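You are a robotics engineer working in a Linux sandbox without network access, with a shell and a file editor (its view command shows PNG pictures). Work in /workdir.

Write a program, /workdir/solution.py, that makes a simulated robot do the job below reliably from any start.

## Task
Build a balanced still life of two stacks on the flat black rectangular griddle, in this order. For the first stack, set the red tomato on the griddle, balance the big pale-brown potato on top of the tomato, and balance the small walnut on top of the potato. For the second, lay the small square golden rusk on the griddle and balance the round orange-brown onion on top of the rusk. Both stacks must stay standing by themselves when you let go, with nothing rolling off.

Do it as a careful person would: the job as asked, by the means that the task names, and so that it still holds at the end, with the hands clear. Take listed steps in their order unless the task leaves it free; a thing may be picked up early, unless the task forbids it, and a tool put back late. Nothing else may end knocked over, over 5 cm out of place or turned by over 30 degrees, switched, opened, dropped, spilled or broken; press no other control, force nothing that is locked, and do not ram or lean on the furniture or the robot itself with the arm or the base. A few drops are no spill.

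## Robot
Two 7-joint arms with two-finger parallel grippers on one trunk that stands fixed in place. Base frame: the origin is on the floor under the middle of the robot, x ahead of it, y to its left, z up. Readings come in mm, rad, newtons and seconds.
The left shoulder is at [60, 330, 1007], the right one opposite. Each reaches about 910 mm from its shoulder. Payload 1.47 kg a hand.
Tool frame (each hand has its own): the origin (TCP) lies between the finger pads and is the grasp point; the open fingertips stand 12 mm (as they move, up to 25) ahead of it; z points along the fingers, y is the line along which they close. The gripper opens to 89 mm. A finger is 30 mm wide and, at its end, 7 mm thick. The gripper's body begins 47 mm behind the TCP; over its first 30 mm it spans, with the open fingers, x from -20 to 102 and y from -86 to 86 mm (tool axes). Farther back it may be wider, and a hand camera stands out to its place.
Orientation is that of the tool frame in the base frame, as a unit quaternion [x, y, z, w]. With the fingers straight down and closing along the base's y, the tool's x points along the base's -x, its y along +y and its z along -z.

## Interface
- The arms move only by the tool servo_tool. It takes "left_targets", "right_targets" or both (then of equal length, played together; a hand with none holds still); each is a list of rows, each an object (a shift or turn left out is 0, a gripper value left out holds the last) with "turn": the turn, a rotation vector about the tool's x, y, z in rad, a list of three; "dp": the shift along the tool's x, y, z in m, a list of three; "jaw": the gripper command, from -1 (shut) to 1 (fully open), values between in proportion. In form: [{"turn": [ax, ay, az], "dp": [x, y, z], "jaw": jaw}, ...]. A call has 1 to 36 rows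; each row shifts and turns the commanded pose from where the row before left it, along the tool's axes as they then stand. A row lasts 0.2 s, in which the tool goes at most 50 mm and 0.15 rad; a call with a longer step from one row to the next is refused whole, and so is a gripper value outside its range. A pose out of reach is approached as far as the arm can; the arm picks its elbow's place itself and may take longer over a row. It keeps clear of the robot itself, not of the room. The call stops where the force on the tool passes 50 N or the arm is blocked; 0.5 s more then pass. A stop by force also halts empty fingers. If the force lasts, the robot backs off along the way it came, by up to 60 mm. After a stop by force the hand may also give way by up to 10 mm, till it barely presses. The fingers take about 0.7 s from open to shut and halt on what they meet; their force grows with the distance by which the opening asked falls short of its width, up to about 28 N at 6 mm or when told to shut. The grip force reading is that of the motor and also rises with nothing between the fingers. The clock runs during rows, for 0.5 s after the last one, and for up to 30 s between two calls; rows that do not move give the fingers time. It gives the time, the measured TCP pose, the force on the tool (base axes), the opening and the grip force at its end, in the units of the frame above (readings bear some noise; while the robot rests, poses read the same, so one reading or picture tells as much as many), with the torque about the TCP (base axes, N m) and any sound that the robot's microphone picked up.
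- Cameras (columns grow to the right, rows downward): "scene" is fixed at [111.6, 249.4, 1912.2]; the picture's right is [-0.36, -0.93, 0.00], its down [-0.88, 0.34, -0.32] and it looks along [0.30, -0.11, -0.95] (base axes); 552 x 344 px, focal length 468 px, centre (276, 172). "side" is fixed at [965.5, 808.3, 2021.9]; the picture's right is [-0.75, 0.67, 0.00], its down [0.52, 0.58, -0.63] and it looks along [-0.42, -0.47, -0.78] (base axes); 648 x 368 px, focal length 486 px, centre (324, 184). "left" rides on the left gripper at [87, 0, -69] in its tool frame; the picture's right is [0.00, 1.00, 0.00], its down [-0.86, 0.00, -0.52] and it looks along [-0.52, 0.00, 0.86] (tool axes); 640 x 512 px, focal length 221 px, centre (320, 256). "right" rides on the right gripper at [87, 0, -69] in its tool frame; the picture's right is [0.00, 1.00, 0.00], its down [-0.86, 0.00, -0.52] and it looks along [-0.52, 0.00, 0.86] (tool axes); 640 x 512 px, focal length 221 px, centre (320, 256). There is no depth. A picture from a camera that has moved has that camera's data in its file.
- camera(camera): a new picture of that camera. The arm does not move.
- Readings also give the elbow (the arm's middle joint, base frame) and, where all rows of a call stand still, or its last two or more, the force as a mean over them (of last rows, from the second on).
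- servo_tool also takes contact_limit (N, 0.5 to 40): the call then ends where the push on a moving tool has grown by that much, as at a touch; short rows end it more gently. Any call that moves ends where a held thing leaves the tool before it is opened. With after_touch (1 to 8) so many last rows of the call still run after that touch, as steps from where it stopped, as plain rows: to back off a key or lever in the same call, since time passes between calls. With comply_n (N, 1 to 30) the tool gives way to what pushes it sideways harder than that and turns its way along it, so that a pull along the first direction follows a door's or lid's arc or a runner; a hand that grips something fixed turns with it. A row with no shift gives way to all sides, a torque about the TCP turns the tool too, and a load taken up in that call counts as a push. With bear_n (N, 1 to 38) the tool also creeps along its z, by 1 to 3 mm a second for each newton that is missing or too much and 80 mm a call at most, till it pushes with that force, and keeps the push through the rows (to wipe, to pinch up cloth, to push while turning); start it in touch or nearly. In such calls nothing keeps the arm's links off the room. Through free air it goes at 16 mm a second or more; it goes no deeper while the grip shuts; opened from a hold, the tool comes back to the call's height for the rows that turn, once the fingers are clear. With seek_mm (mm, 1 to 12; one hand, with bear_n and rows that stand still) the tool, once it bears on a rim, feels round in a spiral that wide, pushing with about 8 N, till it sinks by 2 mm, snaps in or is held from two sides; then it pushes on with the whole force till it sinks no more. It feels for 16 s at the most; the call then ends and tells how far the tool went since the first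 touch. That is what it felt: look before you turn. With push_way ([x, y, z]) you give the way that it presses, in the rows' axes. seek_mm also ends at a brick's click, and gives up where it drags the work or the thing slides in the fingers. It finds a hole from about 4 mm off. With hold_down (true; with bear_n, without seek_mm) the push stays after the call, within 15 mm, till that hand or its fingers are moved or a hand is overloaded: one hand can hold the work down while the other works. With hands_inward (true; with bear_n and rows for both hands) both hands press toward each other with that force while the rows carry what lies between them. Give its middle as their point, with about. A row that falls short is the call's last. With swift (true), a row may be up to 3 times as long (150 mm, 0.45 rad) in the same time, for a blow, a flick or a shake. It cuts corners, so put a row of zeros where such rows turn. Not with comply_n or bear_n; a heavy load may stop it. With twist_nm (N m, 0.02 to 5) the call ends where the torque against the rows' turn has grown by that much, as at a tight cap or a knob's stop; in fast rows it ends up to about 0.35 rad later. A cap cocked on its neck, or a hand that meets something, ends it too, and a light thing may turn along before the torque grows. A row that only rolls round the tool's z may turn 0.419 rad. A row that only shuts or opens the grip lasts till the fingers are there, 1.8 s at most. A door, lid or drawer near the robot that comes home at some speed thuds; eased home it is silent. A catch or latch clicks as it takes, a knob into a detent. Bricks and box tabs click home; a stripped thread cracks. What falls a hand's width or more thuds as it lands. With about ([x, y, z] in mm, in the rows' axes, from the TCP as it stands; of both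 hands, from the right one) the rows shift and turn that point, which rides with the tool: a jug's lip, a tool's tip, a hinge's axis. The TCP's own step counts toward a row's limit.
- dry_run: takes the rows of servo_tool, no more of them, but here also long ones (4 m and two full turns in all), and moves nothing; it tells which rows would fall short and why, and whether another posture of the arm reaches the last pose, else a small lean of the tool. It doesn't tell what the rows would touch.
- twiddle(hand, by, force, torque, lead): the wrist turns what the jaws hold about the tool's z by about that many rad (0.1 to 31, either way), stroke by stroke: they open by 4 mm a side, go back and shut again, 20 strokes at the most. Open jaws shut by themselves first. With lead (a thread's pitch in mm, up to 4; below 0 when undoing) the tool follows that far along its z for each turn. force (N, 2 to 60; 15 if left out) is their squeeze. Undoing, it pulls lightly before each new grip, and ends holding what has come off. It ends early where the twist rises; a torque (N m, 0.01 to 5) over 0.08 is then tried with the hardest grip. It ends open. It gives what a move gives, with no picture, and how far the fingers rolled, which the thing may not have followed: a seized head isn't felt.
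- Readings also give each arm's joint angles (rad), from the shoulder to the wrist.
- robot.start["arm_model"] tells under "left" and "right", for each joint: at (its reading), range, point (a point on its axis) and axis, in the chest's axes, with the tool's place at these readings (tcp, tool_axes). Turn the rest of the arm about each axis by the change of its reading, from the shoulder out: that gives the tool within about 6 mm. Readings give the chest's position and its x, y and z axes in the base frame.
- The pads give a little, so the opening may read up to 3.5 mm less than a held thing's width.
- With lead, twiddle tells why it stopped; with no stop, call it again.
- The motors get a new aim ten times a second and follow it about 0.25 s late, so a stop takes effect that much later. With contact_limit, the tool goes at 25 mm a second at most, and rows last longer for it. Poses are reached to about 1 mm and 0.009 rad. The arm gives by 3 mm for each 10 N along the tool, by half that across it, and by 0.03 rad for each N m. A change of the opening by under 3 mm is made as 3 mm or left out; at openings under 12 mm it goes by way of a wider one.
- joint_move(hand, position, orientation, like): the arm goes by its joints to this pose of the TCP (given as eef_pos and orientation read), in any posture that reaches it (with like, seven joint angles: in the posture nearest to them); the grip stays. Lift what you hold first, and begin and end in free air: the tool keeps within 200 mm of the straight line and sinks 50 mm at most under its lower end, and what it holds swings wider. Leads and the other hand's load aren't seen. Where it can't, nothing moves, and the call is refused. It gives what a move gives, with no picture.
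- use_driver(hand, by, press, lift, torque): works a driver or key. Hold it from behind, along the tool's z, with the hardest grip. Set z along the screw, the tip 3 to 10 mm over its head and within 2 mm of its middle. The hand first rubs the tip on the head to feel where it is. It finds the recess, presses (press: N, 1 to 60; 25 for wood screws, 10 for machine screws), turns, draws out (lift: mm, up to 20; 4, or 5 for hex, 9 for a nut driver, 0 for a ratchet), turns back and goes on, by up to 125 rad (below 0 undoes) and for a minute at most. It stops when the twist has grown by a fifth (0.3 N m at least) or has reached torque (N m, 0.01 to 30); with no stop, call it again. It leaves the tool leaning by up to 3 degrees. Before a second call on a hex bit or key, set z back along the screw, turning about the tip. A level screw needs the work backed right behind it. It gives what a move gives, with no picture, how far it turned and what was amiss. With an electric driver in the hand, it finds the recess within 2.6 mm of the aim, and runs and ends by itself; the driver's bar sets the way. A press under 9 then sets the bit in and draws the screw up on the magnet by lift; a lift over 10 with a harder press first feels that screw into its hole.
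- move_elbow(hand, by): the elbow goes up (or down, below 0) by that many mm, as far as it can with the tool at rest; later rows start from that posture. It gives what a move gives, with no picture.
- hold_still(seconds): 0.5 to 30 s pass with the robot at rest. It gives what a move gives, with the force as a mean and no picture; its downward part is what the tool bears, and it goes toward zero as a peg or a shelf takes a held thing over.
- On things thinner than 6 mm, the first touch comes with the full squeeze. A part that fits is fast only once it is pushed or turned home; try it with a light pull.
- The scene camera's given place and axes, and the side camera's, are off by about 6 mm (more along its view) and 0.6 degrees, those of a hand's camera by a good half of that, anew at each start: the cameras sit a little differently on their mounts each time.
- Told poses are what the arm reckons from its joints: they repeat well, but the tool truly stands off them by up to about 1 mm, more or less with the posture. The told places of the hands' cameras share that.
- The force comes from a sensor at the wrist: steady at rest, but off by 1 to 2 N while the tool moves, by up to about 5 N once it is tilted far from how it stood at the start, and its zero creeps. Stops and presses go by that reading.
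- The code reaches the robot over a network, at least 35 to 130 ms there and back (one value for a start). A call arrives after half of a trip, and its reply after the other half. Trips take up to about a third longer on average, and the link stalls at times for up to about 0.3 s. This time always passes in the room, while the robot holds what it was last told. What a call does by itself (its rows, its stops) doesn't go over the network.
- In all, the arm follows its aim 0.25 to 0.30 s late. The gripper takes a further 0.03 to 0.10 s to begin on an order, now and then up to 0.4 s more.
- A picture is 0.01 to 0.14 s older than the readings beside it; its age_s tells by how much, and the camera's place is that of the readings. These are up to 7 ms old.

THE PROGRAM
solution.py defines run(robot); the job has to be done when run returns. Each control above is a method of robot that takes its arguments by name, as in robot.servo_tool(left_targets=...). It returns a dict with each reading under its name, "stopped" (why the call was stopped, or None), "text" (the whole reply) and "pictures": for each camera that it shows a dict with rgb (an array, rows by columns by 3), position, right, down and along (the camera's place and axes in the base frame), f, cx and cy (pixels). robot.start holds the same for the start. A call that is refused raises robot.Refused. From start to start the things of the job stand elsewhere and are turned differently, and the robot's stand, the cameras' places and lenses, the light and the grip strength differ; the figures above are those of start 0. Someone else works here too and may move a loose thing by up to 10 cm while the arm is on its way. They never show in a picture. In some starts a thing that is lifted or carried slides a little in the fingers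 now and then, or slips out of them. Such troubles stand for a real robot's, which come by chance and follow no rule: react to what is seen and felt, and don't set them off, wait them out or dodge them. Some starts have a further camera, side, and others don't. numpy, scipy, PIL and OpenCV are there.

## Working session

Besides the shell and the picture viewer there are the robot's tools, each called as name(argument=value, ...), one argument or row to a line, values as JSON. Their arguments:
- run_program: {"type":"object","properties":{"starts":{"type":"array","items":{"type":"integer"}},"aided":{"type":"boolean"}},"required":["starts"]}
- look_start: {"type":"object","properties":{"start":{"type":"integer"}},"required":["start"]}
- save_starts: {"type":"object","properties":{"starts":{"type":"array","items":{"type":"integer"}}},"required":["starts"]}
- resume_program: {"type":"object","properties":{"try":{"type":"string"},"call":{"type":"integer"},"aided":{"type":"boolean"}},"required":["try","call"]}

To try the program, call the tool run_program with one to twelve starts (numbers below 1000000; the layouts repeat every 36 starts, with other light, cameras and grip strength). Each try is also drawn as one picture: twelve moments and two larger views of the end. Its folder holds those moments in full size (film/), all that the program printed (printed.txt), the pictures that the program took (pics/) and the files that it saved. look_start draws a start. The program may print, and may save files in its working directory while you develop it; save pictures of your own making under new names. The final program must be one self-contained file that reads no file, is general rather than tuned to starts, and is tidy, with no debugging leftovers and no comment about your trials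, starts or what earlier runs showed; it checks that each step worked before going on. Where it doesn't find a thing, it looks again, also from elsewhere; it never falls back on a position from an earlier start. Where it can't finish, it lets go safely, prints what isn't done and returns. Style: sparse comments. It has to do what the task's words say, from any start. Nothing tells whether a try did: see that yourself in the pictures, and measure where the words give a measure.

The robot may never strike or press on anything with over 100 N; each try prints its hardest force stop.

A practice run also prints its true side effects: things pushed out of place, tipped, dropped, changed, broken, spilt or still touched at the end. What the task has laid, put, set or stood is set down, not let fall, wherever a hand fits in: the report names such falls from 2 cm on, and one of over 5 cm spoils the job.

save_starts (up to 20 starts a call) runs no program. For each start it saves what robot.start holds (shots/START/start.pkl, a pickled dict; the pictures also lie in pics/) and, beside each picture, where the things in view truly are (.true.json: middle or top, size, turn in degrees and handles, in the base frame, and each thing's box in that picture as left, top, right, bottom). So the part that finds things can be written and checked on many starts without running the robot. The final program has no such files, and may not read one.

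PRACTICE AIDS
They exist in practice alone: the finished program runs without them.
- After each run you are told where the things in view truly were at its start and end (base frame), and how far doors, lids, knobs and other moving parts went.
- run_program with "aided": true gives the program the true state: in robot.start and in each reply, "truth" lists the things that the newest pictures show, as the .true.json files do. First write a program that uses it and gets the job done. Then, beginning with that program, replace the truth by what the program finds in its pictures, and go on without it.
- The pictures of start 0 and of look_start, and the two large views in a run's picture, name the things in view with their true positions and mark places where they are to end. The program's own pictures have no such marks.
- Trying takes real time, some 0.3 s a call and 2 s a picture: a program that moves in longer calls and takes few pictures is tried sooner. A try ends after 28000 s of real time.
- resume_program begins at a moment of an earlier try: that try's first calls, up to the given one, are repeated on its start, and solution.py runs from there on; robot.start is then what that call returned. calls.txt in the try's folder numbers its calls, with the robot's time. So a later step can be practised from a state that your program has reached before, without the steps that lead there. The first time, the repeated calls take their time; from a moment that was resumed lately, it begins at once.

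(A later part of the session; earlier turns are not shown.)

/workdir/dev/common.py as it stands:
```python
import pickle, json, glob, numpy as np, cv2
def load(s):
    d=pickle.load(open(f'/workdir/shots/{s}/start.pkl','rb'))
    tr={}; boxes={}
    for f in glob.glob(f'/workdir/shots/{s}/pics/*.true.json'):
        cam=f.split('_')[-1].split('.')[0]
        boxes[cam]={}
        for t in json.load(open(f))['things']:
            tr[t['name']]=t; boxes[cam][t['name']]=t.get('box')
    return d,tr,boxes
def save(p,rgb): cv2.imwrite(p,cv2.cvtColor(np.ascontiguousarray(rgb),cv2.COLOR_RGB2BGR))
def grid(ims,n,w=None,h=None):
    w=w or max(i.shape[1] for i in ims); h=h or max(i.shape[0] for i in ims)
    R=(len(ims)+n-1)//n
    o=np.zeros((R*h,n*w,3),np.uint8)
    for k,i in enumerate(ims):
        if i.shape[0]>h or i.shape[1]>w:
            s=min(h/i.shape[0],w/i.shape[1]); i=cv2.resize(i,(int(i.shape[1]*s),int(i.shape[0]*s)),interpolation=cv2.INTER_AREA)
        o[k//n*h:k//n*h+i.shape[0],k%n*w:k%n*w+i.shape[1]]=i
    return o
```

View /workdir/dev/scene0.png

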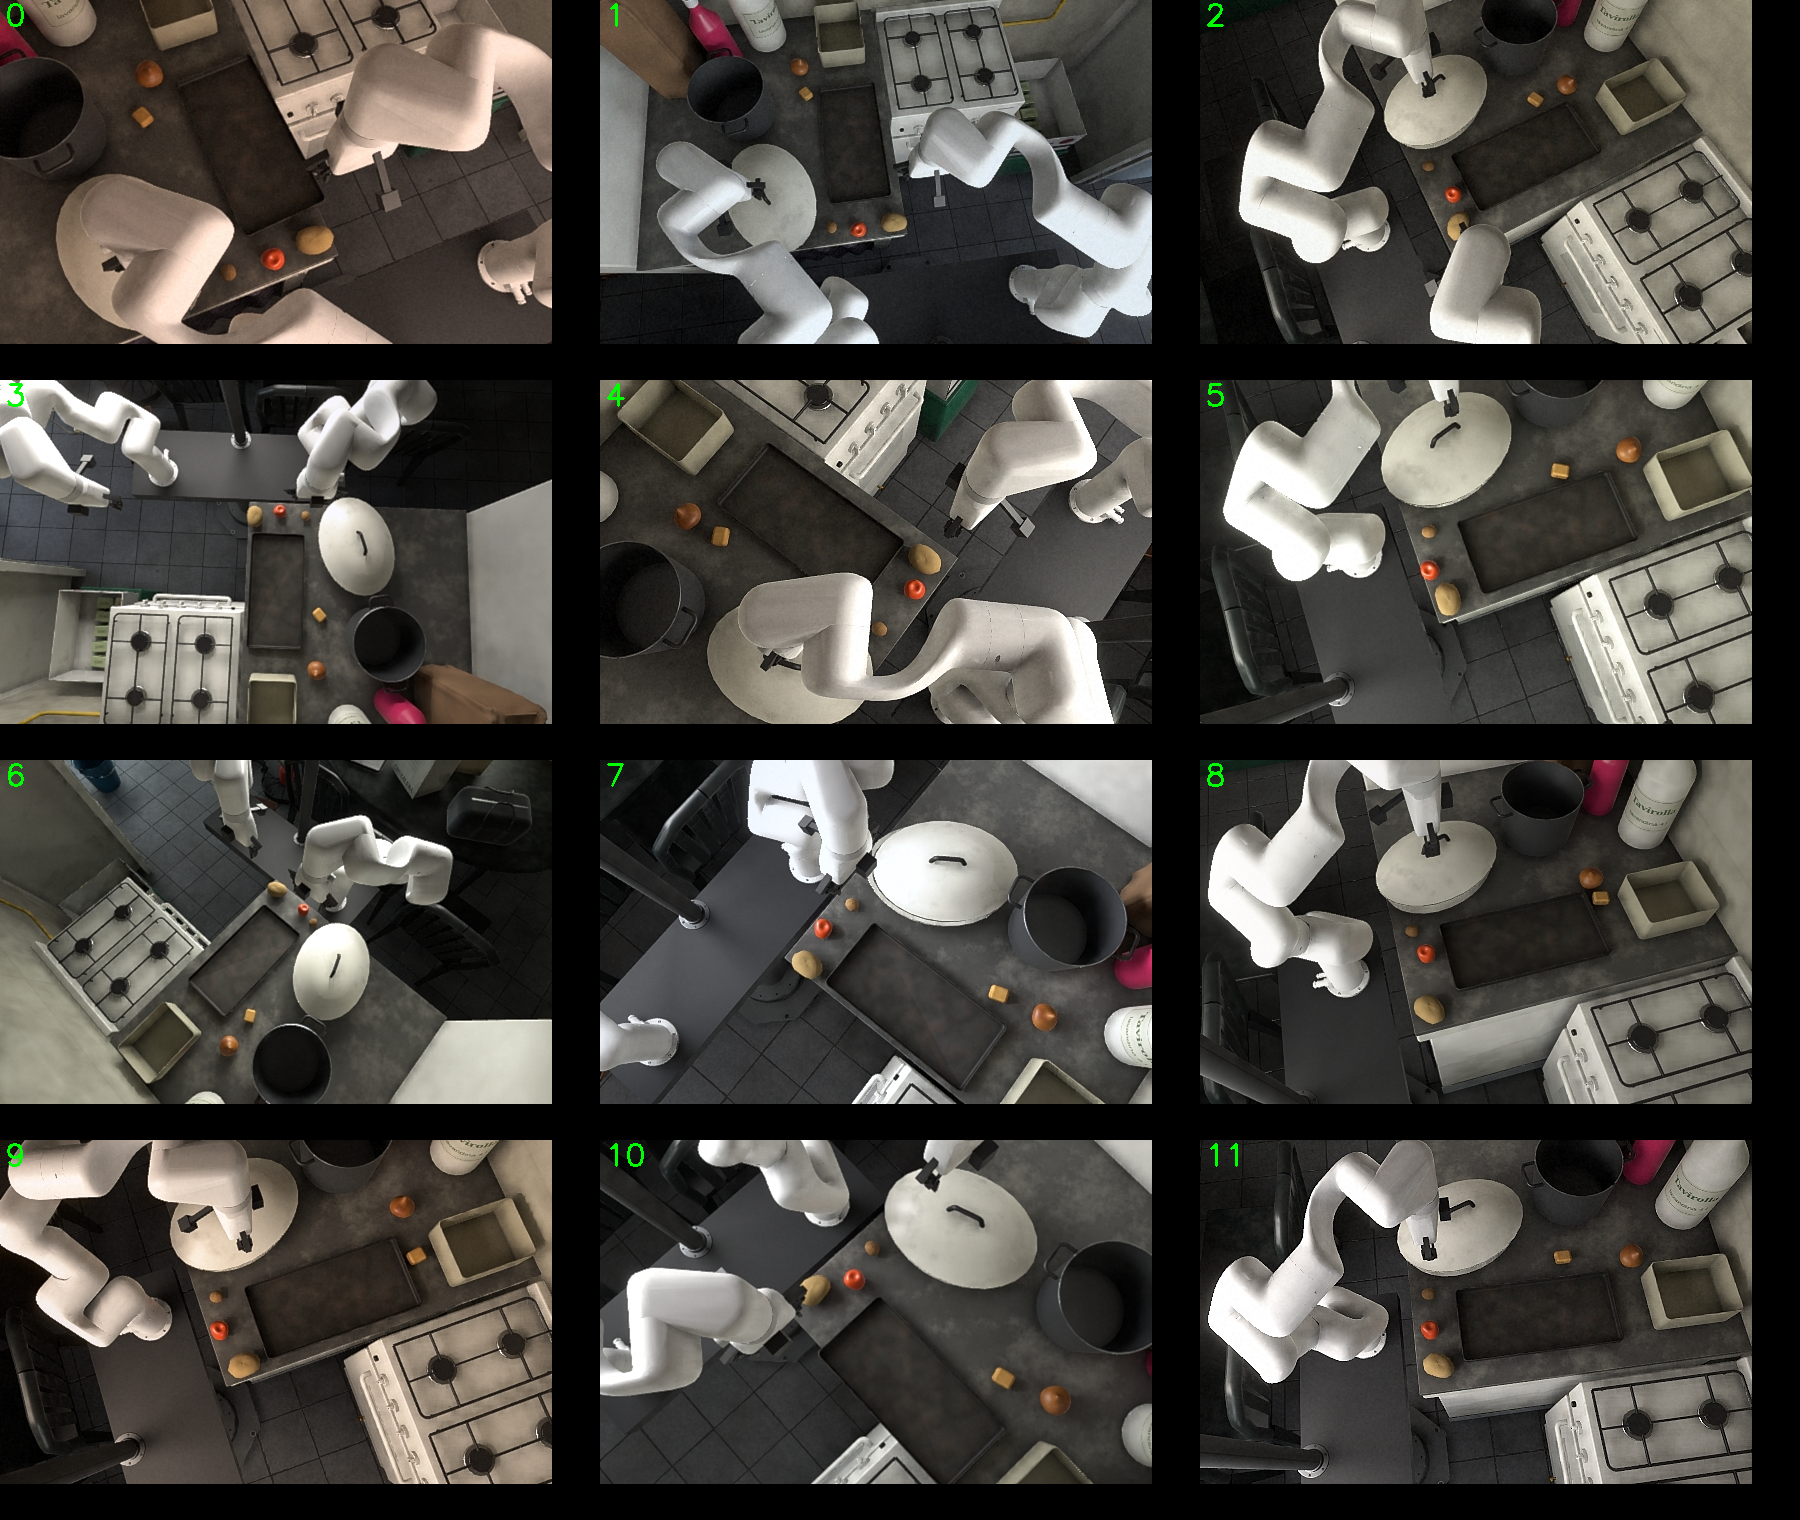

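View /workdir/dev/left1.png

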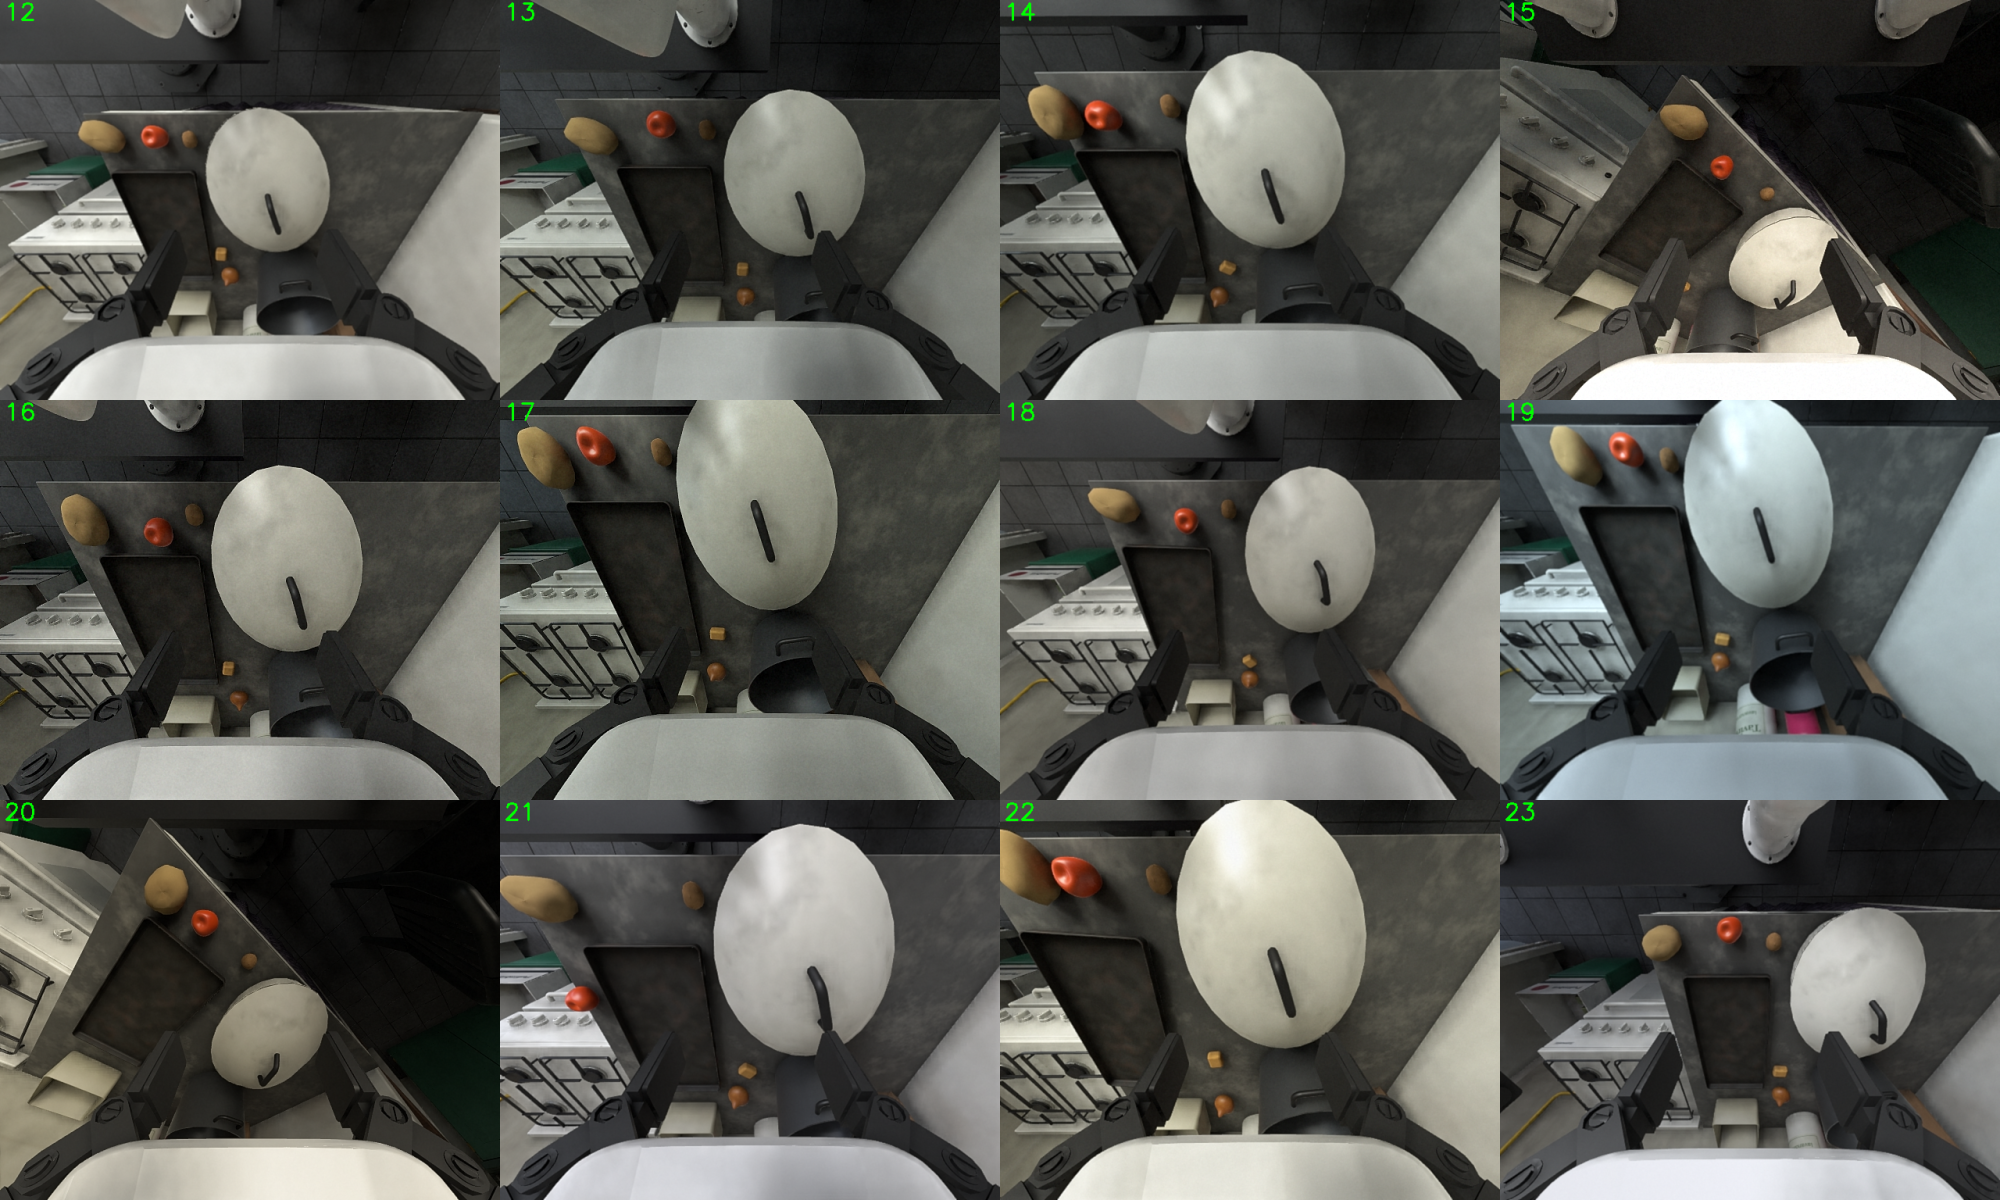

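```bash
cd /workdir; cat > dev/probe1.py <<'E'
import numpy as np, time, pickle
from scipy.spatial.transform import Rotation as Rot

def down(yaw, pitch=0.0):
    return Rot.from_euler('z', yaw, degrees=True).as_matrix() @ Rot.from_euler('y', pitch, degrees=True).as_matrix() @ np.diag([-1., 1., -1.])

class Arm:
    def __init__(s, robot, side):
        s.r, s.side, s.last = robot, side, robot.start
    @property
    def pos(s): return np.array(s.last[s.side+'_eef_pos'], float)
    @property
    def R(s): return Rot.from_quat(s.last[s.side+'_orientation']).as_matrix()
    def move(s, p, R=None, step=40, jaw=None, **kw):
        p0, R0 = s.pos, s.R
        R = R0 if R is None else R
        rv = Rot.from_matrix(R0.T @ R).as_rotvec()
        n = max(1, int(np.ceil(max(np.linalg.norm(p-p0)/step, np.linalg.norm(rv)/0.14))))
        rows = []
        for i in range(n):
            Ri = R0 @ Rot.from_rotvec(rv*i/n).as_matrix()
            row = dict(dp=(Ri.T @ (p-p0)/n/1000).tolist(), turn=(rv/n).tolist())
            if jaw is not None: row['jaw'] = jaw
            rows.append(row)
        for k in range(0, n, 36):
            s.last = s.r.servo_tool(**{s.side+'_targets': rows[k:k+36]}, **kw)
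        print('move err', np.round(s.pos-p,2), np.round(Rot.from_matrix(s.R@R.T).as_rotvec(),4), s.last['stopped'], list(s.last['pictures']), s.last['clock'])
        return s.last

def run(robot):
    a = Arm(robot, 'left')
    T = {t['name']: t for t in robot.start['truth']}
    print(robot.start['truth'][0])
    r = a.move(np.array([300, 250, 1120.]), down(0))
    print(r['text']); print([k for k in r])
    r = robot.hold_still(seconds=1.0); print(r['text'])
    r = robot.camera(camera='left'); print(r['text']); print([k for k in r])
    print(robot.dry_run(left_targets=[dict(dp=[-0.8,0,0])]))
    for n in ['tomato','potato','walnut','hard rusk','onion']:
        c = np.array(T[n]['centre'])
        a.move(np.array([c[0],c[1],1120.]), down(0))
        a.move(np.array([c[0],c[1],1000. if n!='walnut' else 1030]), down(0))
        robot.camera(camera='left')
        a.move(np.array([c[0],c[1],1120.]), down(0))
E
cp dev/probe1.py solution.py
```

```text
(no output)
```

run_program(
  starts=[0],
  aided=true,
)

```text
start 0: the program ran to its end; ended at 25 s after 24 calls; force stops 0; side effects: none; picture: runs/004_start0/film.png
truly, at the start (base frame, mm): tomato middle [261.0, 201.0, 911.0], turned -36.0 degrees; iron griddle middle [539.0, 156.0, 901.0], turned 4.0 degrees; potato middle [264.0, 102.0, 914.0], turned 80.0 degrees; walnut middle [269.0, 299.0, 905.0], turned 0.0 degrees; hard rusk middle [686.0, 367.0, 902.0], turned -159.0 degrees; onion middle [784.0, 319.0, 920.0], turned 9.0 degrees; roaster lid middle [380.0, 469.0, 1005.0], turned -160.0 degrees; oval roaster middle [380.0, 469.0, 923.0], turned -160.0 degrees
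truly, at the end (base frame, mm): tomato middle [261.0, 201.0, 911.0], turned -36.0 degrees; iron griddle middle [539.0, 156.0, 901.0], turned 4.0 degrees; potato middle [264.0, 102.0, 914.0], turned 80.0 degrees; walnut middle [269.0, 299.0, 905.0], turned 0.0 degrees; hard rusk middle [686.0, 367.0, 902.0], turned -159.0 degrees; onion middle [784.0, 319.0, 920.0], turned 9.0 degrees; stock pot middle [705.0, 559.0, 975.0], turned 10.0 degrees; bleach flagon middle [1015.0, 469.0, 1075.0], turned -40.0 degrees; plastic tub middle [950.0, 199.0, 935.0], turned 0.0 degrees; roaster lid middle [380.0, 469.0, 1005.0], turned -160.0 degrees; floor cleaner bottle middle [930.0, 609.0, 1040.0], turned 0.0 degrees; oval roaster middle [380.0, 469.0, 923.0], turned -160.0 degrees
truly, parts that move: cooker igniter button slides from 0 (shut) to 5 (open) mm: -0 at the start, -0 to -0 on the way, -0 at the end
]
taken
['stopped', 'text', 'taken', 'truth', 'pictures']
{'stopped': None, 'text': 'left hand would fall short: row 1 (row 1: joint 7 at its end (1 is at the shoulder); short by 430.0 mm and 0.0 rad; no clear posture reaches the last pose from here)', 'left hand would fall short': 'row 1 (row 1: joint 7 at its end (1 is at the shoulder); short by 430.0 mm and 0.0 rad; no clear posture reaches the last pose from here)', 'truth': [{'name': 'tomato', 'centre': [261.0, 201.0, 911.0], 'size': [46.0, 50.0, 44.0], 'yaw': -36.0, 'tilt': 7, 'foot_top_z': [885.0, 937.0]}, {'name': 'iron griddle', 'centre': [539.0, 156.0, 901.0], 'size': [420.0, 200.0, 22.0], 'yaw': 4.0, 'tilt': 0, 'foot_top_z': [890.0, 912.0]}, {'name': 'potato', 'centre': [264.0, 102.0, 914.0], 'size': [85.0, 59.0, 49.0], 'yaw': 80.0, 'tilt': 0, 'foot_top_z': [890.0, 939.0]}, {'name': 'walnut', 'centre': [269.0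, 299.0, 905.0], 'size': [37.0, 31.0, 30.0], 'yaw': 0.0, 'tilt': 0, 'foot_top_z': [890.0, 920.0]}, {'name': 'hard rusk', 'centre': [686.0, 367.0, 902.0], 'size': [45.0, 36.0, 24.0], 'yaw': -159.0, 'tilt': 0, 'foot_top_z': [890.0, 914.0]}, {'name': 'onion', 'centre': [784.0, 319.0, 920.0], 'size': [66.0, 66.0, 62.0], 'yaw': 9.0, 'tilt': 16, 'foot_top_z': [878.0, 962.0]}, {'name': 'roaster lid', 'centre': [380.0, 469.0, 1005.0], 'size': [360.0, 253.0, 98.0], 'yaw': -160.0, 'tilt': 0, 'foot_top_z': [956.0, 1053.0]}, {'name': 'oval roaster', 'centre': [380.0, 469.0, 923.0], 'size': [360.0, 253.0, 66.0], 'yaw': -160.0, 'tilt': 0, 'foot_top_z': [890.0, 956.0]}], 'pictures': {}}
move err [ 0.3 -0.2  0.2] [ 0.    -0.002  0.   ] None [] 4.4
move err [ 0.2  0.2 -0.2] [-0.002  0.     0.   ] None [] 5.9
move err [ 0.2 -0.5  0.6] [-0.004 -0.002  0.   ] None [] 7.7
move err [-0.4 15.3 -1.5] [-0.008  0.     0.006] None [] 8.9
move err [ -0.9  14.9 116.7] [-0.008 -0.002  0.006] None [] 9.8
move err [-0.8 15.2 -3.3] [-0.008 -0.002  0.004] None [] 10.8
move err [0.5 0.4 1.9] [ 0.008  0.006 -0.004] None [] 12.5
move err [ 0.9 -0.3  0.6] [ 0.    -0.004 -0.004] None [] 13.7
move err [ 0.2 -0.4  0.2] [0.004 0.    0.006] None [] 15.1
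move err [-11.3  -2.6  -2.2] [-0.002  0.002 -0.006] None [] 18.4
move err [ 0.2 -1.7  1.5] [ 0.004  0.    -0.008] None [] 19.9
move err [ -2.3   2.2 -11.9] [-0.006 -0.008  0.004] None [] 21.8
move err [-99.6  50.  -13. ] [-0.004 -0.008  0.004] None [] 23.0
move err [-88.1  42.8  93.4] [-0.006 -0.018  0.004] None [] 24.1
move err [-87.6  42.5 -26.4] [-0.006 -0.018  0.004] None [] 25.1
```

```bash
cd /workdir; ls runs/004_start0 runs/004_start0/*/; cut -c1-400 runs/004_start0/printed.txt | head -70; cat runs/004_start0/calls.txt | cut -c1-250
```

```text
runs/004_start0:
calls.txt
film
film.png
pics
printed.txt
solution.py

runs/004_start0/film/:
00_0s.png
01_0s.png
02_6s.png
03_6s.png
04_12s.png
05_12s.png
06_18s.png
07_18s.png
08_24s.png
09_24s.png
10_25s.png
11_25s.png

runs/004_start0/pics/:
000_left.json
000_left.png
000_right.json
000_right.png
000_scene.json
000_scene.png
000_side.json
000_side.png
003_left.json
003_left.png
008_left.json
008_left.png
012_left.json
012_left.png
017_left.json
017_left.png
022_left.json
022_left.png
027_left.json
027_left.png
{'name': 'tomato', 'centre': [261.0, 201.0, 911.0], 'size': [46.0, 50.0, 44.0], 'yaw': -36.0, 'tilt': 7, 'foot_top_z': [885.0, 937.0]}
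move err [-0.3  0.2 -0.1] [0.002 0.002 0.002] None [] 1.4
clock: 1.4
left_eef_pos: [299.7, 250.2, 1119.9]
left_orientation: [-0.001, 1.0, 0.001, -0.001]
left_contact_force: [-0.1, 0.5, -0.1]
left_ft_torque: [-0.07, -0.02, -0.01]
left_finger_gap: 88.8
left_gripper_force: 0.0
left_joint angles: [-0.962, -1.077, 0.574, 2.162, 0.532, 1.929, 2.681]
left_elbow: [-51.8, 119.2, 1185.1]
right_eef_pos: [317.0, 43.7, 1205.5]
right_orientation: [-0.001, 1.0, 0.0, 0.0]
right_contact_force: [0.2, -0.1, 0.1]
right_ft_torque: [0.02, 0.02, -0.01]
right_finger_gap: 88.8
right_gripper_force: 0.0
right_joint angles: [0.888, 0.033, 0.082, 1.306, -0.002, 1.803, -2.173]
right_elbow: [96.0, -279.2, 1298.0]
left joints allow a turn about the tool's z of: [6.283, -1.047]
chest position: [0.0, 0.1, 1007.1]
chest axes: [[1.0, 0.0, 0.0], [0.0, 1.0, 0.0], [0.0, 0.0, 1.0]]
['stopped', 'text', 'clock', 'left_eef_pos', 'left_orientation', 'left_contact_force', 'left_ft_torque', 'left_finger_gap', 'left_gripper_force', 'left_joint angles', 'left_elbow', 'right_eef_pos', 'right_orientation', 'right_contact_force', 'right_ft_torque', 'right_finger_gap', 'right_gripper_force', 'right_joint angles', 'right_elbow', "left joints allow a turn about the tool's z of", 'chest po
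clock: 3.1
left_eef_pos: [299.7, 249.8, 1119.7]
left_orientation: [0.0, 1.0, 0.0, -0.001]
left_contact_force: [0.2, 0.7, -0.1]
left_mean force: [0.24, 0.39, -0.22]
left_ft_torque: [-0.11, 0.03, 0.0]
left_finger_gap: 88.8
left_gripper_force: 0.1
left_joint angles: [-0.962, -1.077, 0.574, 2.162, 0.534, 1.929, 2.681]
left_elbow: [-51.8, 119.2, 1185.1]
right_eef_pos: [317.0, 43.6, 1205.5]
right_orientation: [-0.001, 1.0, 0.0, 0.0]
right_contact_force: [-0.1, -0.2, 0.1]
right_mean force: [-0.02, -0.02, 0.05]
right_ft_torque: [0.03, -0.02, 0.0]
right_finger_gap: 88.8
right_gripper_force: 0.1
right_joint angles: [0.888, 0.033, 0.082, 1.307, -0.002, 1.803, -2.173]
right_elbow: [96.0, -279.2, 1298.0]
chest position: [0.0, 0.1, 1007.1]
chest axes: [[1.0, 0.0, 0.0], [0.0, 1.0, 0.0], [0.0, 0.0, 1.0]]
taken
['stopped', 'text', 'taken', 'truth', 'pictures']
{'stopped': None, 'text': 'left hand would fall short: row 1 (row 1: joint 7 at its end (1 is at the shoulder); short by 430.0 mm and 0.0 rad; no clear posture reaches the last pose from here)', 'left hand would fall short': 'row 1 (row 1: joint 7 at its end (1 is at the shoulder); short by 430.0 mm and 0.0 rad; no clear posture reaches the last pose from here)', 'truth': [{'name': 'tomato', 'cent
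move err [ 0.3 -0.2  0.2] [ 0.    -0.002  0.   ] None [] 4.4
move err [ 0.2  0.2 -0.2] [-0.002  0.     0.   ] None [] 5.9
move err [ 0.2 -0.5  0.6] [-0.004 -0.002  0.   ] None [] 7.7
move err [-0.4 15.3 -1.5] [-0.008  0.     0.006] None [] 8.9
move err [ -0.9  14.9 116.7] [-0.008 -0.002  0.006] None [] 9.8
move err [-0.8 15.2 -3.3] [-0.008 -0.002  0.004] None [] 10.8
move err [0.5 0.4 1.9] [ 0.008  0.006 -0.004] None [] 12.5
move err [ 0.9 -0.3  0.6] [ 0.    -0.004 -0.004] None [] 13.7
move err [ 0.2 -0.4  0.2] [0.004 0.    0.006] None [] 15.1
move err [-11.3  -2.6  -2.2] [-0.002  0.002 -0.006] None [] 18.4
move err [ 0.2 -1.7  1.5] [ 0.004  0.    -0.008] None [] 19.9
move err [ -2.3   2.2 -11.9] [-0.006 -0.008  0.004] None [] 21.8
move err [-99.6  50.  -13. ] [-0.004 -0.008  0.004] None [] 23.0
move err [-88.1  42.8  93.4] [-0.006 -0.018  0.004] None [] 24.1
move err [-87.6  42.5 -26.4] [-0.006 -0.018  0.004] None [] 25.1
1 1.4 s servo_tool
2 3.1 s hold_still
3 3.2 s camera
4 3.4 s dry_run
5 4.4 s servo_tool
6 5.9 s servo_tool
7 6.0 s camera
8 7.7 s servo_tool
9 8.9 s servo_tool
10 9.8 s servo_tool
11 9.9 s camera
12 10.8 s servo_tool
13 12.5 s servo_tool
14 13.7 s servo_tool
15 13.8 s camera
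16 15.1 s servo_tool
17 18.4 s servo_tool
18 19.9 s servo_tool
19 20.0 s camera
20 21.8 s servo_tool
21 23.0 s servo_tool
22 24.1 s servo_tool
23 24.3 s camera
24 25.1 s servo_tool
```

View /workdir/runs/004_start0/film.png

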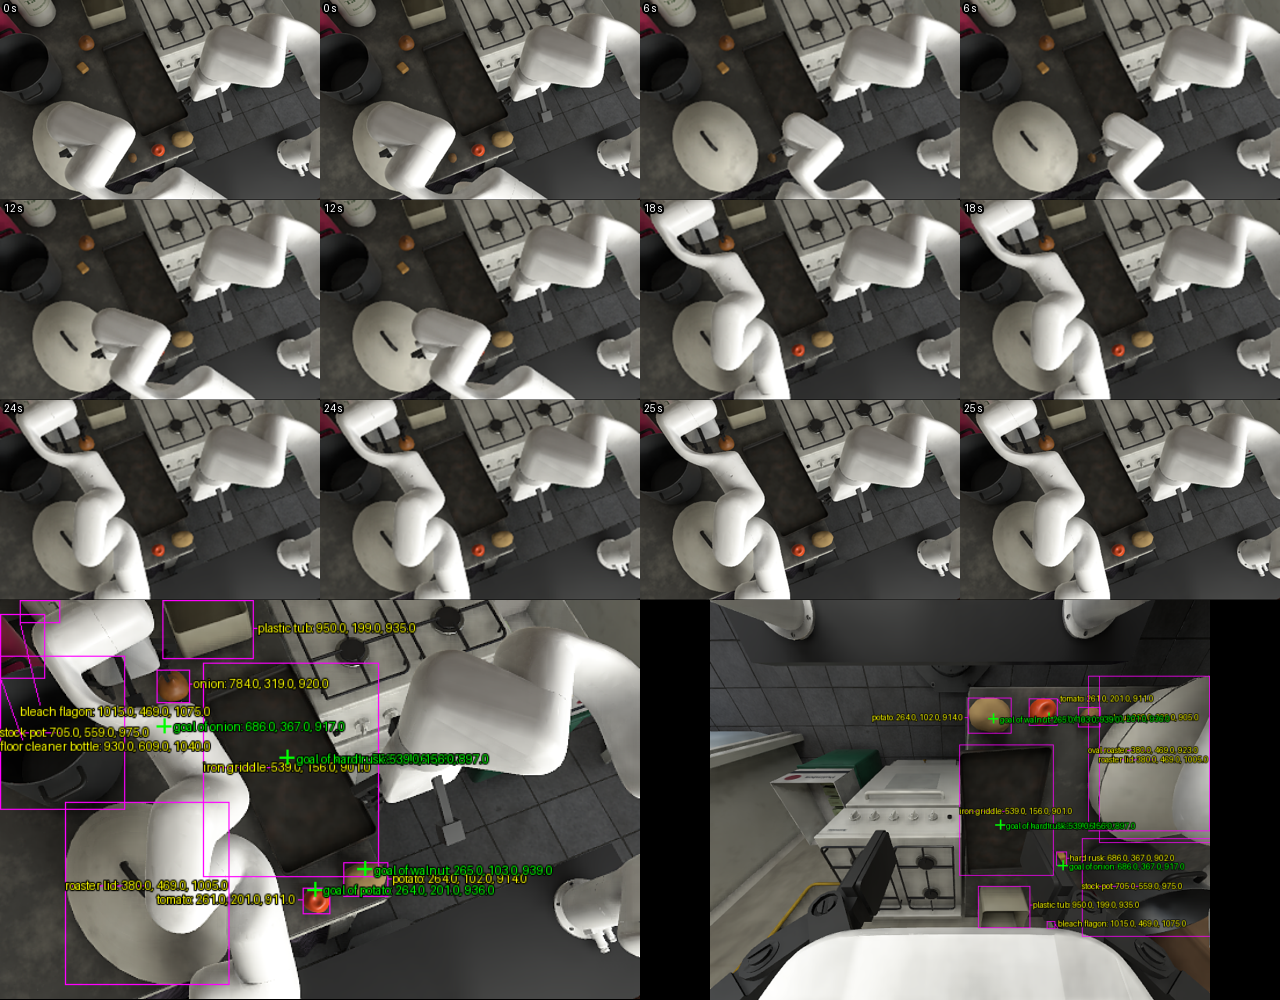

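```bash
cd /workdir/dev; python3 -c "
from common import *
ims=[cv2.imread(f'../runs/004_start0/pics/{k:03d}_left.png')[:,:,::-1] for k in (3,8,12,17,22,27)]
save('v.png',grid(ims,3))
"
```

```text
(no output)
```

View /workdir/dev/v.png

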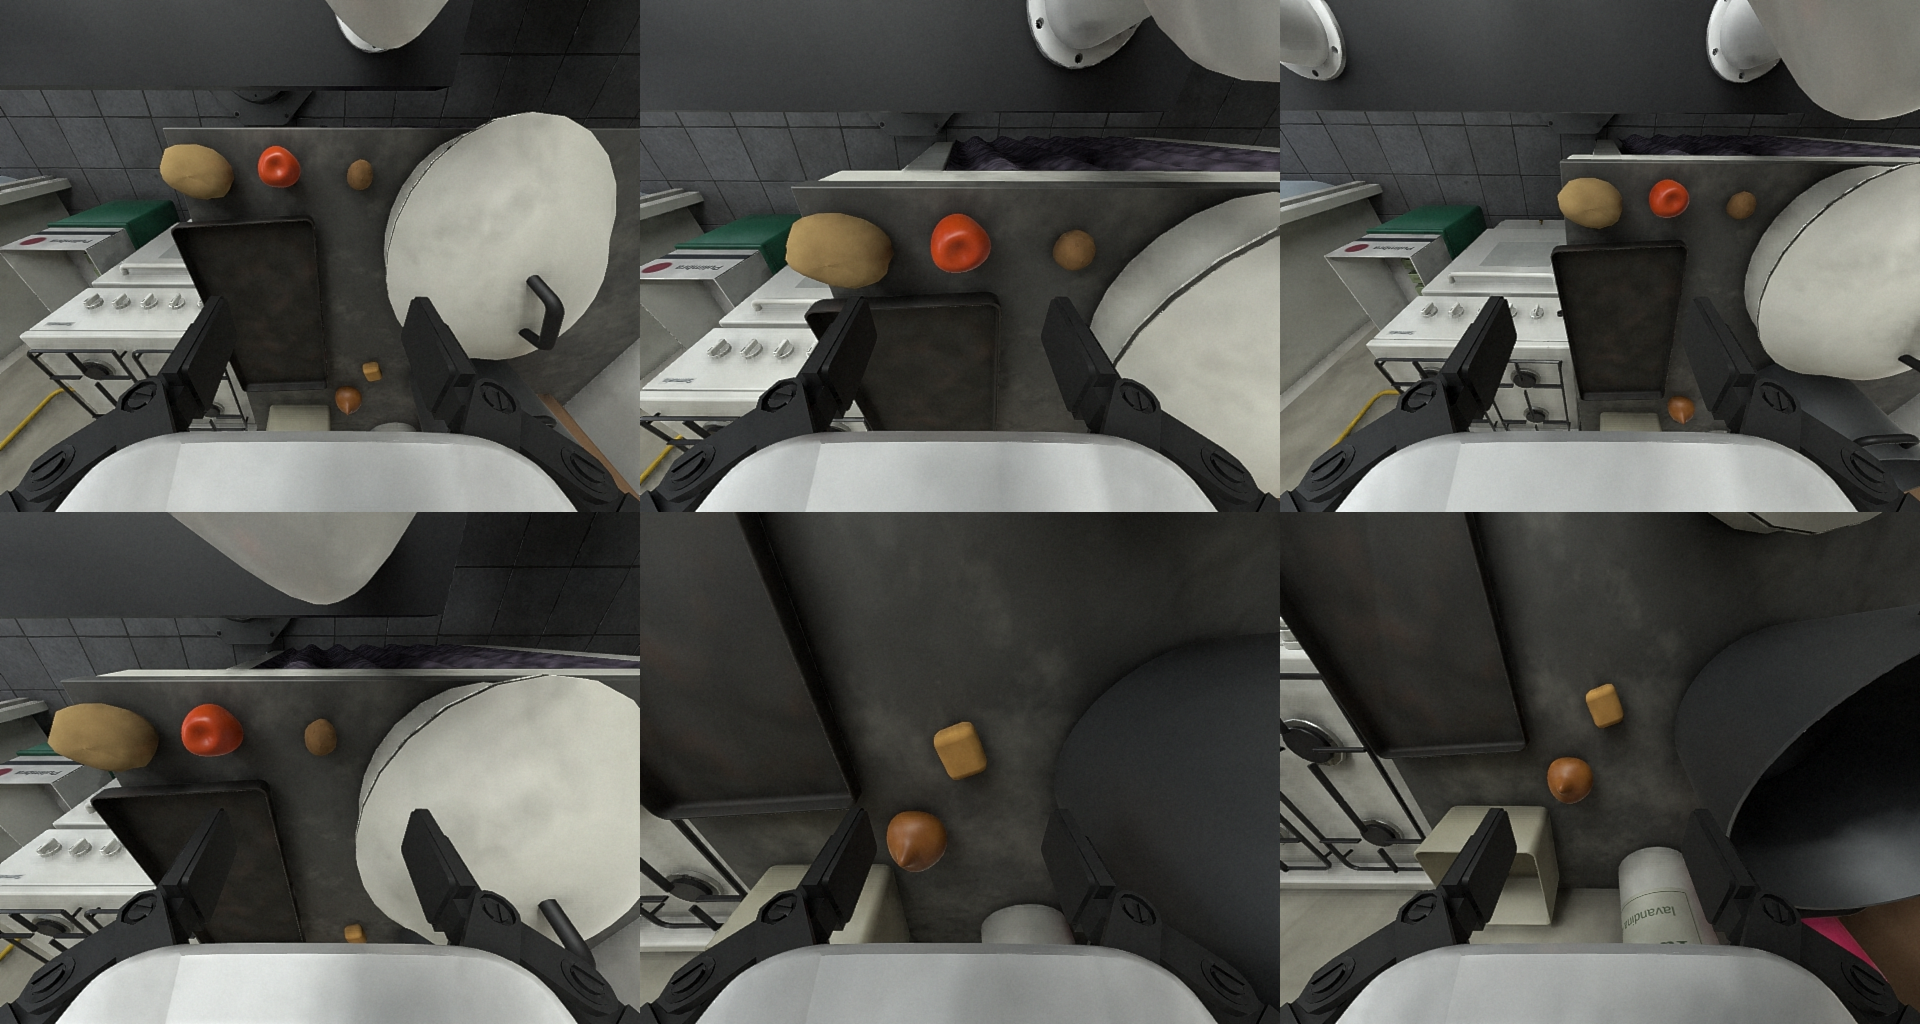

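```bash
cd /workdir; cat > dev/lib0.py <<'E'
import numpy as np, time, pickle
from scipy.spatial.transform import Rotation as Rot
np.set_printoptions(precision=2, suppress=True, linewidth=200)

def down(yaw, pitch=0.0):
    return Rot.from_euler('z', yaw, degrees=True).as_matrix() @ Rot.from_euler('y', pitch, degrees=True).as_matrix() @ np.diag([-1., 1., -1.])
def tip(gap): return 12+np.sqrt(55**2-(35.465-(89-gap)/2)**2)-42.04
def jawv(gap): return float(np.clip(gap/88.8*2-1,-1,1))
PICS=[]
class Arm:
    def __init__(s, robot, side):
        s.r, s.side, s.last = robot, side, robot.start
    @property
    def pos(s): return np.array(s.last[s.side+'_eef_pos'], float)
    @property
    def R(s): return Rot.from_quat(s.last[s.side+'_orientation']).as_matrix()
    @property
    def gap(s): return s.last[s.side+'_finger_gap']
    def rows(s, rows, **kw):
        for k in range(0, len(rows), 36):
            s.last = s.r.servo_tool(**{s.side+'_targets': rows[k:k+36]}, **kw)
        return s.last
    def move(s, p, R=None, step=40, jaw=None, quiet=False, **kw):
        p=np.array(p,float)
        p0, R0 = s.pos, s.R
        R = R0 if R is None else R
        rv = Rot.from_matrix(R0.T @ R).as_rotvec()
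        n = max(1, int(np.ceil(max(np.linalg.norm(p-p0)/step, np.linalg.norm(rv)/0.14))))
        rows = []
        for i in range(n):
            Ri = R0 @ Rot.from_rotvec(rv*i/n).as_matrix()
            row = dict(dp=(Ri.T @ (p-p0)/n/1000).tolist(), turn=(rv/n).tolist())
            if jaw is not None: row['jaw'] = jaw
            rows.append(row)
        s.rows(rows+[{}]*2, **kw)
        if not quiet: print('move err', np.round(s.pos-p,2), np.round(Rot.from_matrix(s.R@R.T).as_rotvec()*1000,1), s.last['stopped'] or '')
        return s.last
    def shift(s, d, n=1, still=4):
        s.rows([dict(dp=(s.R.T@np.array(d,float)/1000/n).tolist())]*n+[{}]*still)
    def force(s): return np.array(s.last.get(s.side+'_mean force', s.last[s.side+'_contact_force']))
    def grip(s, gap, n=1):
        g0=s.gap
        s.rows([dict(jaw=jawv(g0+(gap-g0)*(i+1)/n)) for i in range(n)]+[{}]*2)
        print('grip',gap,'->',s.gap,s.last[s.side+'_gripper_force'], s.force())
    def pic(s, tag='', cam=None):
        r=s.r.camera(camera=cam or s.side); p=dict(r['pictures'][cam or s.side]); p.update(tag=tag,pos=s.pos,R=s.R,gap=s.gap,truth=r.get('truth'))
        PICS.append(p); return r
def truth(robot, names=None, cam='scene'):
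    T={t['name']:t for t in robot.camera(camera=cam)['truth']}
    for n in names or []:
        if n in T: print('   T',n,T[n]['centre'],T[n]['yaw'],T[n]['tilt'])
    return T
def dump():
    pickle.dump(PICS,open('pics.pkl','wb'))
E
cat dev/lib0.py > solution.py; cat >> solution.py <<'E'

def touch(a, dz=0.5, thr=0.5, nmax=25):
    a.shift([0,0,0]); f0=a.force()
    for i in range(nmax):
        a.shift([0,0,-dz]); f=a.force()-f0
        print('  step',a.pos,f, a.last[a.side+'_ft_torque'])
        if abs(f[2])>thr: return True
    return False

def run(robot):
    a = Arm(robot, 'left'); b=Arm(robot,'right')
    T = {t['name']: t for t in robot.start['truth']}
    b.move([300,-330,1200],down(0))
    G=np.array([450,160.])
    c=np.array(T['tomato']['centre']); R=down(-90)
    a.move([c[0],c[1],1100],R); a.move([c[0],c[1],960],R,jaw=jawv(70)); a.move([c[0],c[1],911+10],R)
    a.grip(44,6); 
    a.move([c[0],c[1],1000],R); print(a.force()); a.pic('held tomato'); truth(robot,['tomato'],'left')
    a.move([*G,1000],R); a.move([*G,921+7+4],R)
    touch(a); a.grip(a.gap+8,4); a.grip(70); a.move([*G,1030],R)
    T2=truth(robot,['tomato'],'left')
    c=np.array(T['potato']['centre']); R=down(T['potato']['yaw']-180)
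    a.move([c[0],c[1],1030],R,jaw=1); a.move([c[0],c[1],914+9],R); a.grip(54,6)
    a.move([c[0],c[1],1030],R); print(a.force()); T3=truth(robot,['potato'],'left'); off=np.array(T3['potato']['centre'])-a.pos; print(off)
    t=np.array(T2['tomato']['centre'])
    P=t[:2]-off[:2]+[2,0]
    a.move([*P,1030],R); a.move([*P,t[2]+22+24.5-off[2]+5],R); a.pic('over')
    touch(a,thr=1.0); truth(robot,['tomato','potato'],'left'); a.grip(a.gap+8,4); truth(robot,['tomato','potato'],'left');a.grip(89); a.move([*P,1080],R)
    robot.hold_still(seconds=3)
    T4=truth(robot,['tomato','potato'],'left')
    c=np.array(T['walnut']['centre']); R=down(-90)
    R=down(0)
    a.move([c[0]+20,c[1]-20,1100],R,jaw=jawv(50))
    dump()
E
```

```text
(no output)
```

run_program(
  starts=[0],
  aided=true,
)

```text
start 0: the program ran to its end; ended at 114 s after 70 calls; force stops 0; side effects: none; picture: runs/005_start0/film.png
truly, at the start (base frame, mm): tomato middle [261.0, 201.0, 911.0], turned -36.0 degrees; iron griddle middle [539.0, 156.0, 901.0], turned 4.0 degrees; potato middle [264.0, 102.0, 914.0], turned 80.0 degrees; walnut middle [269.0, 299.0, 905.0], turned 0.0 degrees; hard rusk middle [686.0, 367.0, 902.0], turned -159.0 degrees; onion middle [784.0, 319.0, 920.0], turned 9.0 degrees; roaster lid middle [380.0, 469.0, 1005.0], turned -160.0 degrees; oval roaster middle [380.0, 469.0, 923.0], turned -160.0 degrees
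truly, at the end (base frame, mm): tomato middle [451.0, 161.0, 915.0], turned -36.0 degrees; iron griddle middle [539.0, 156.0, 901.0], turned 4.0 degrees; potato middle [263.0, 157.0, 914.0], turned 83.0 degrees; walnut middle [269.0, 299.0, 905.0], turned 0.0 degrees; hard rusk middle [686.0, 367.0, 902.0], turned -159.0 degrees; onion middle [784.0, 319.0, 920.0], turned 9.0 degrees; roaster lid middle [380.0, 469.0, 1005.0], turned -160.0 degrees; oval roaster middle [380.0, 469.0, 923.0], turned -160.0 degrees
truly, parts that move: cooker igniter button slides from 0 (shut) to 5 (open) mm: -0 at the start, -0 to -0 on the way, -0 at the end; front left ring knob turns from 0 (shut) to 180 (open) degrees: -0 at the start, -0 to -0 on the way, -0 at the end; back left ring knob turns from 0 (shut) to 180 (open) degrees: -0 at the start, -0 to -0 on the way, -0 at the end; back right ring knob turns from 0 (shut) to 180 (open) degrees: -0 at the start, -0 to -0 on the way, -0 at the end
ve err [ 0.5 -0.8 -0.4] [-1.5 -1.3  3.2] 
move err [0.3 0.4 0.5] [-1.5 -1.3  3.2] 
grip 54 -> 54.4 0.0 [-0.36 -0.18  0.51]
move err [ 0.3 -0.2  0.3] [-1.3  1.5 -5.3] 
[-0.85  0.3   0.27]
   T potato [263.0, 157.0, 914.0] 83.0 0
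[  -1.3   55.2 -116.3]
move err [-0.9 -0.3  0.6] [-1.3  1.5  0.4] 
move err [ 0.6  0.3 -0.1] [-1.3  1.5  0.4] 
  step [ 454.8  106.1 1082.5] [0.   0.   0.02] [0.0, -0.07, 0.0]
  step [ 454.9  106.3 1081.5] [-0.08 -0.02 -0.09] [-0.01, -0.08, -0.01]
  step [ 454.9  106.3 1081.4] [-0.09 -0.03 -0.09] [-0.01, -0.07, -0.01]
  step [ 454.8  106.2 1080.4] [0.17 0.17 0.22] [-0.03, -0.03, 0.0]
  step [ 454.8  106.2 1080.4] [0.16 0.13 0.23] [-0.01, -0.06, -0.01]
  step [ 454.7  106.3 1079.4] [-0.12  0.02  0.17] [-0.01, -0.1, 0.0]
  step [ 454.7  106.3 1079.4] [-0.1   0.02  0.18] [-0.03, -0.13, 0.0]
  step [ 454.9  106.1 1078.4] [-0.2   0.04 -0.07] [-0.02, -0.12, -0.01]
  step [ 454.9  106.1 1078.3] [-0.2   0.05 -0.1 ] [-0.01, -0.12, -0.01]
  step [ 454.9  106.  1077.3] [-0.11  0.09 -0.04] [-0.02, -0.11, 0.0]
  step [ 454.9  106.1 1077.3] [-0.09  0.06  0.01] [-0.01, -0.09, 0.0]
  step [ 454.6  106.3 1076.6] [-0.08  0.11  0.21] [-0.03, -0.07, 0.0]
  step [ 454.6  106.2 1076.5] [-0.08  0.11  0.21] [-0.03, -0.08, 0.0]
  step [ 454.9  106.  1075.5] [-0.2   0.04  0.03] [-0.01, -0.1, 0.0]
  step [ 454.9  106.  1075.5] [-0.21  0.06  0.06] [-0.02, -0.12, 0.0]
  step [ 454.7  106.2 1074.4] [-0.1   0.05  0.33] [-0.01, -0.08, 0.0]
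  step [ 454.7  106.2 1074.4] [-0.1   0.05  0.35] [-0.04, -0.07, 0.0]
  step [ 454.7  106.1 1073.2] [ 0.06 -0.05  0.57] [0.02, -0.08, -0.01]
  step [ 454.7  106.1 1073.2] [ 0.04 -0.02  0.55] [-0.01, -0.04, 0.0]
  step [ 454.7  105.9 1072.5] [ 0.16 -0.03  0.37] [0.0, -0.03, -0.01]
  step [ 454.7  105.9 1072.5] [ 0.13 -0.04  0.42] [0.01, -0.06, 0.0]
  step [ 454.7  106.  1071.5] [ 0.24 -0.11  0.27] [0.02, -0.04, 0.0]
  step [ 454.7  106.  1071.5] [ 0.23 -0.1   0.3 ] [0.0, -0.04, -0.01]
  step [ 454.7  106.  1070.4] [0.04 0.18 0.11] [-0.01, -0.07, 0.0]
  step [ 454.7  106.  1070.4] [0.06 0.18 0.11] [-0.02, -0.08, -0.01]
   T tomato [451.0, 161.0, 915.0] -36.0 7
   T potato [263.0, 157.0, 914.0] 83.0 0
grip 62.4 -> 62.7 0.1 [-0.42  0.17  0.18]
   T tomato [451.0, 161.0, 915.0] -36.0 7
   T potato [263.0, 157.0, 914.0] 83.0 0
grip 89 -> 88.8 0.2 [-0.41  0.18  0.13]
move err [ 0.1  0.1 -0.1] [-1.3  1.5  0.4] 
   T tomato [451.0, 161.0, 915.0] -36.0 7
   T potato [263.0, 157.0, 914.0] 83.0 0
move err [-0.2 -0.4 -1.1] [ -2. -10.   2.]
```

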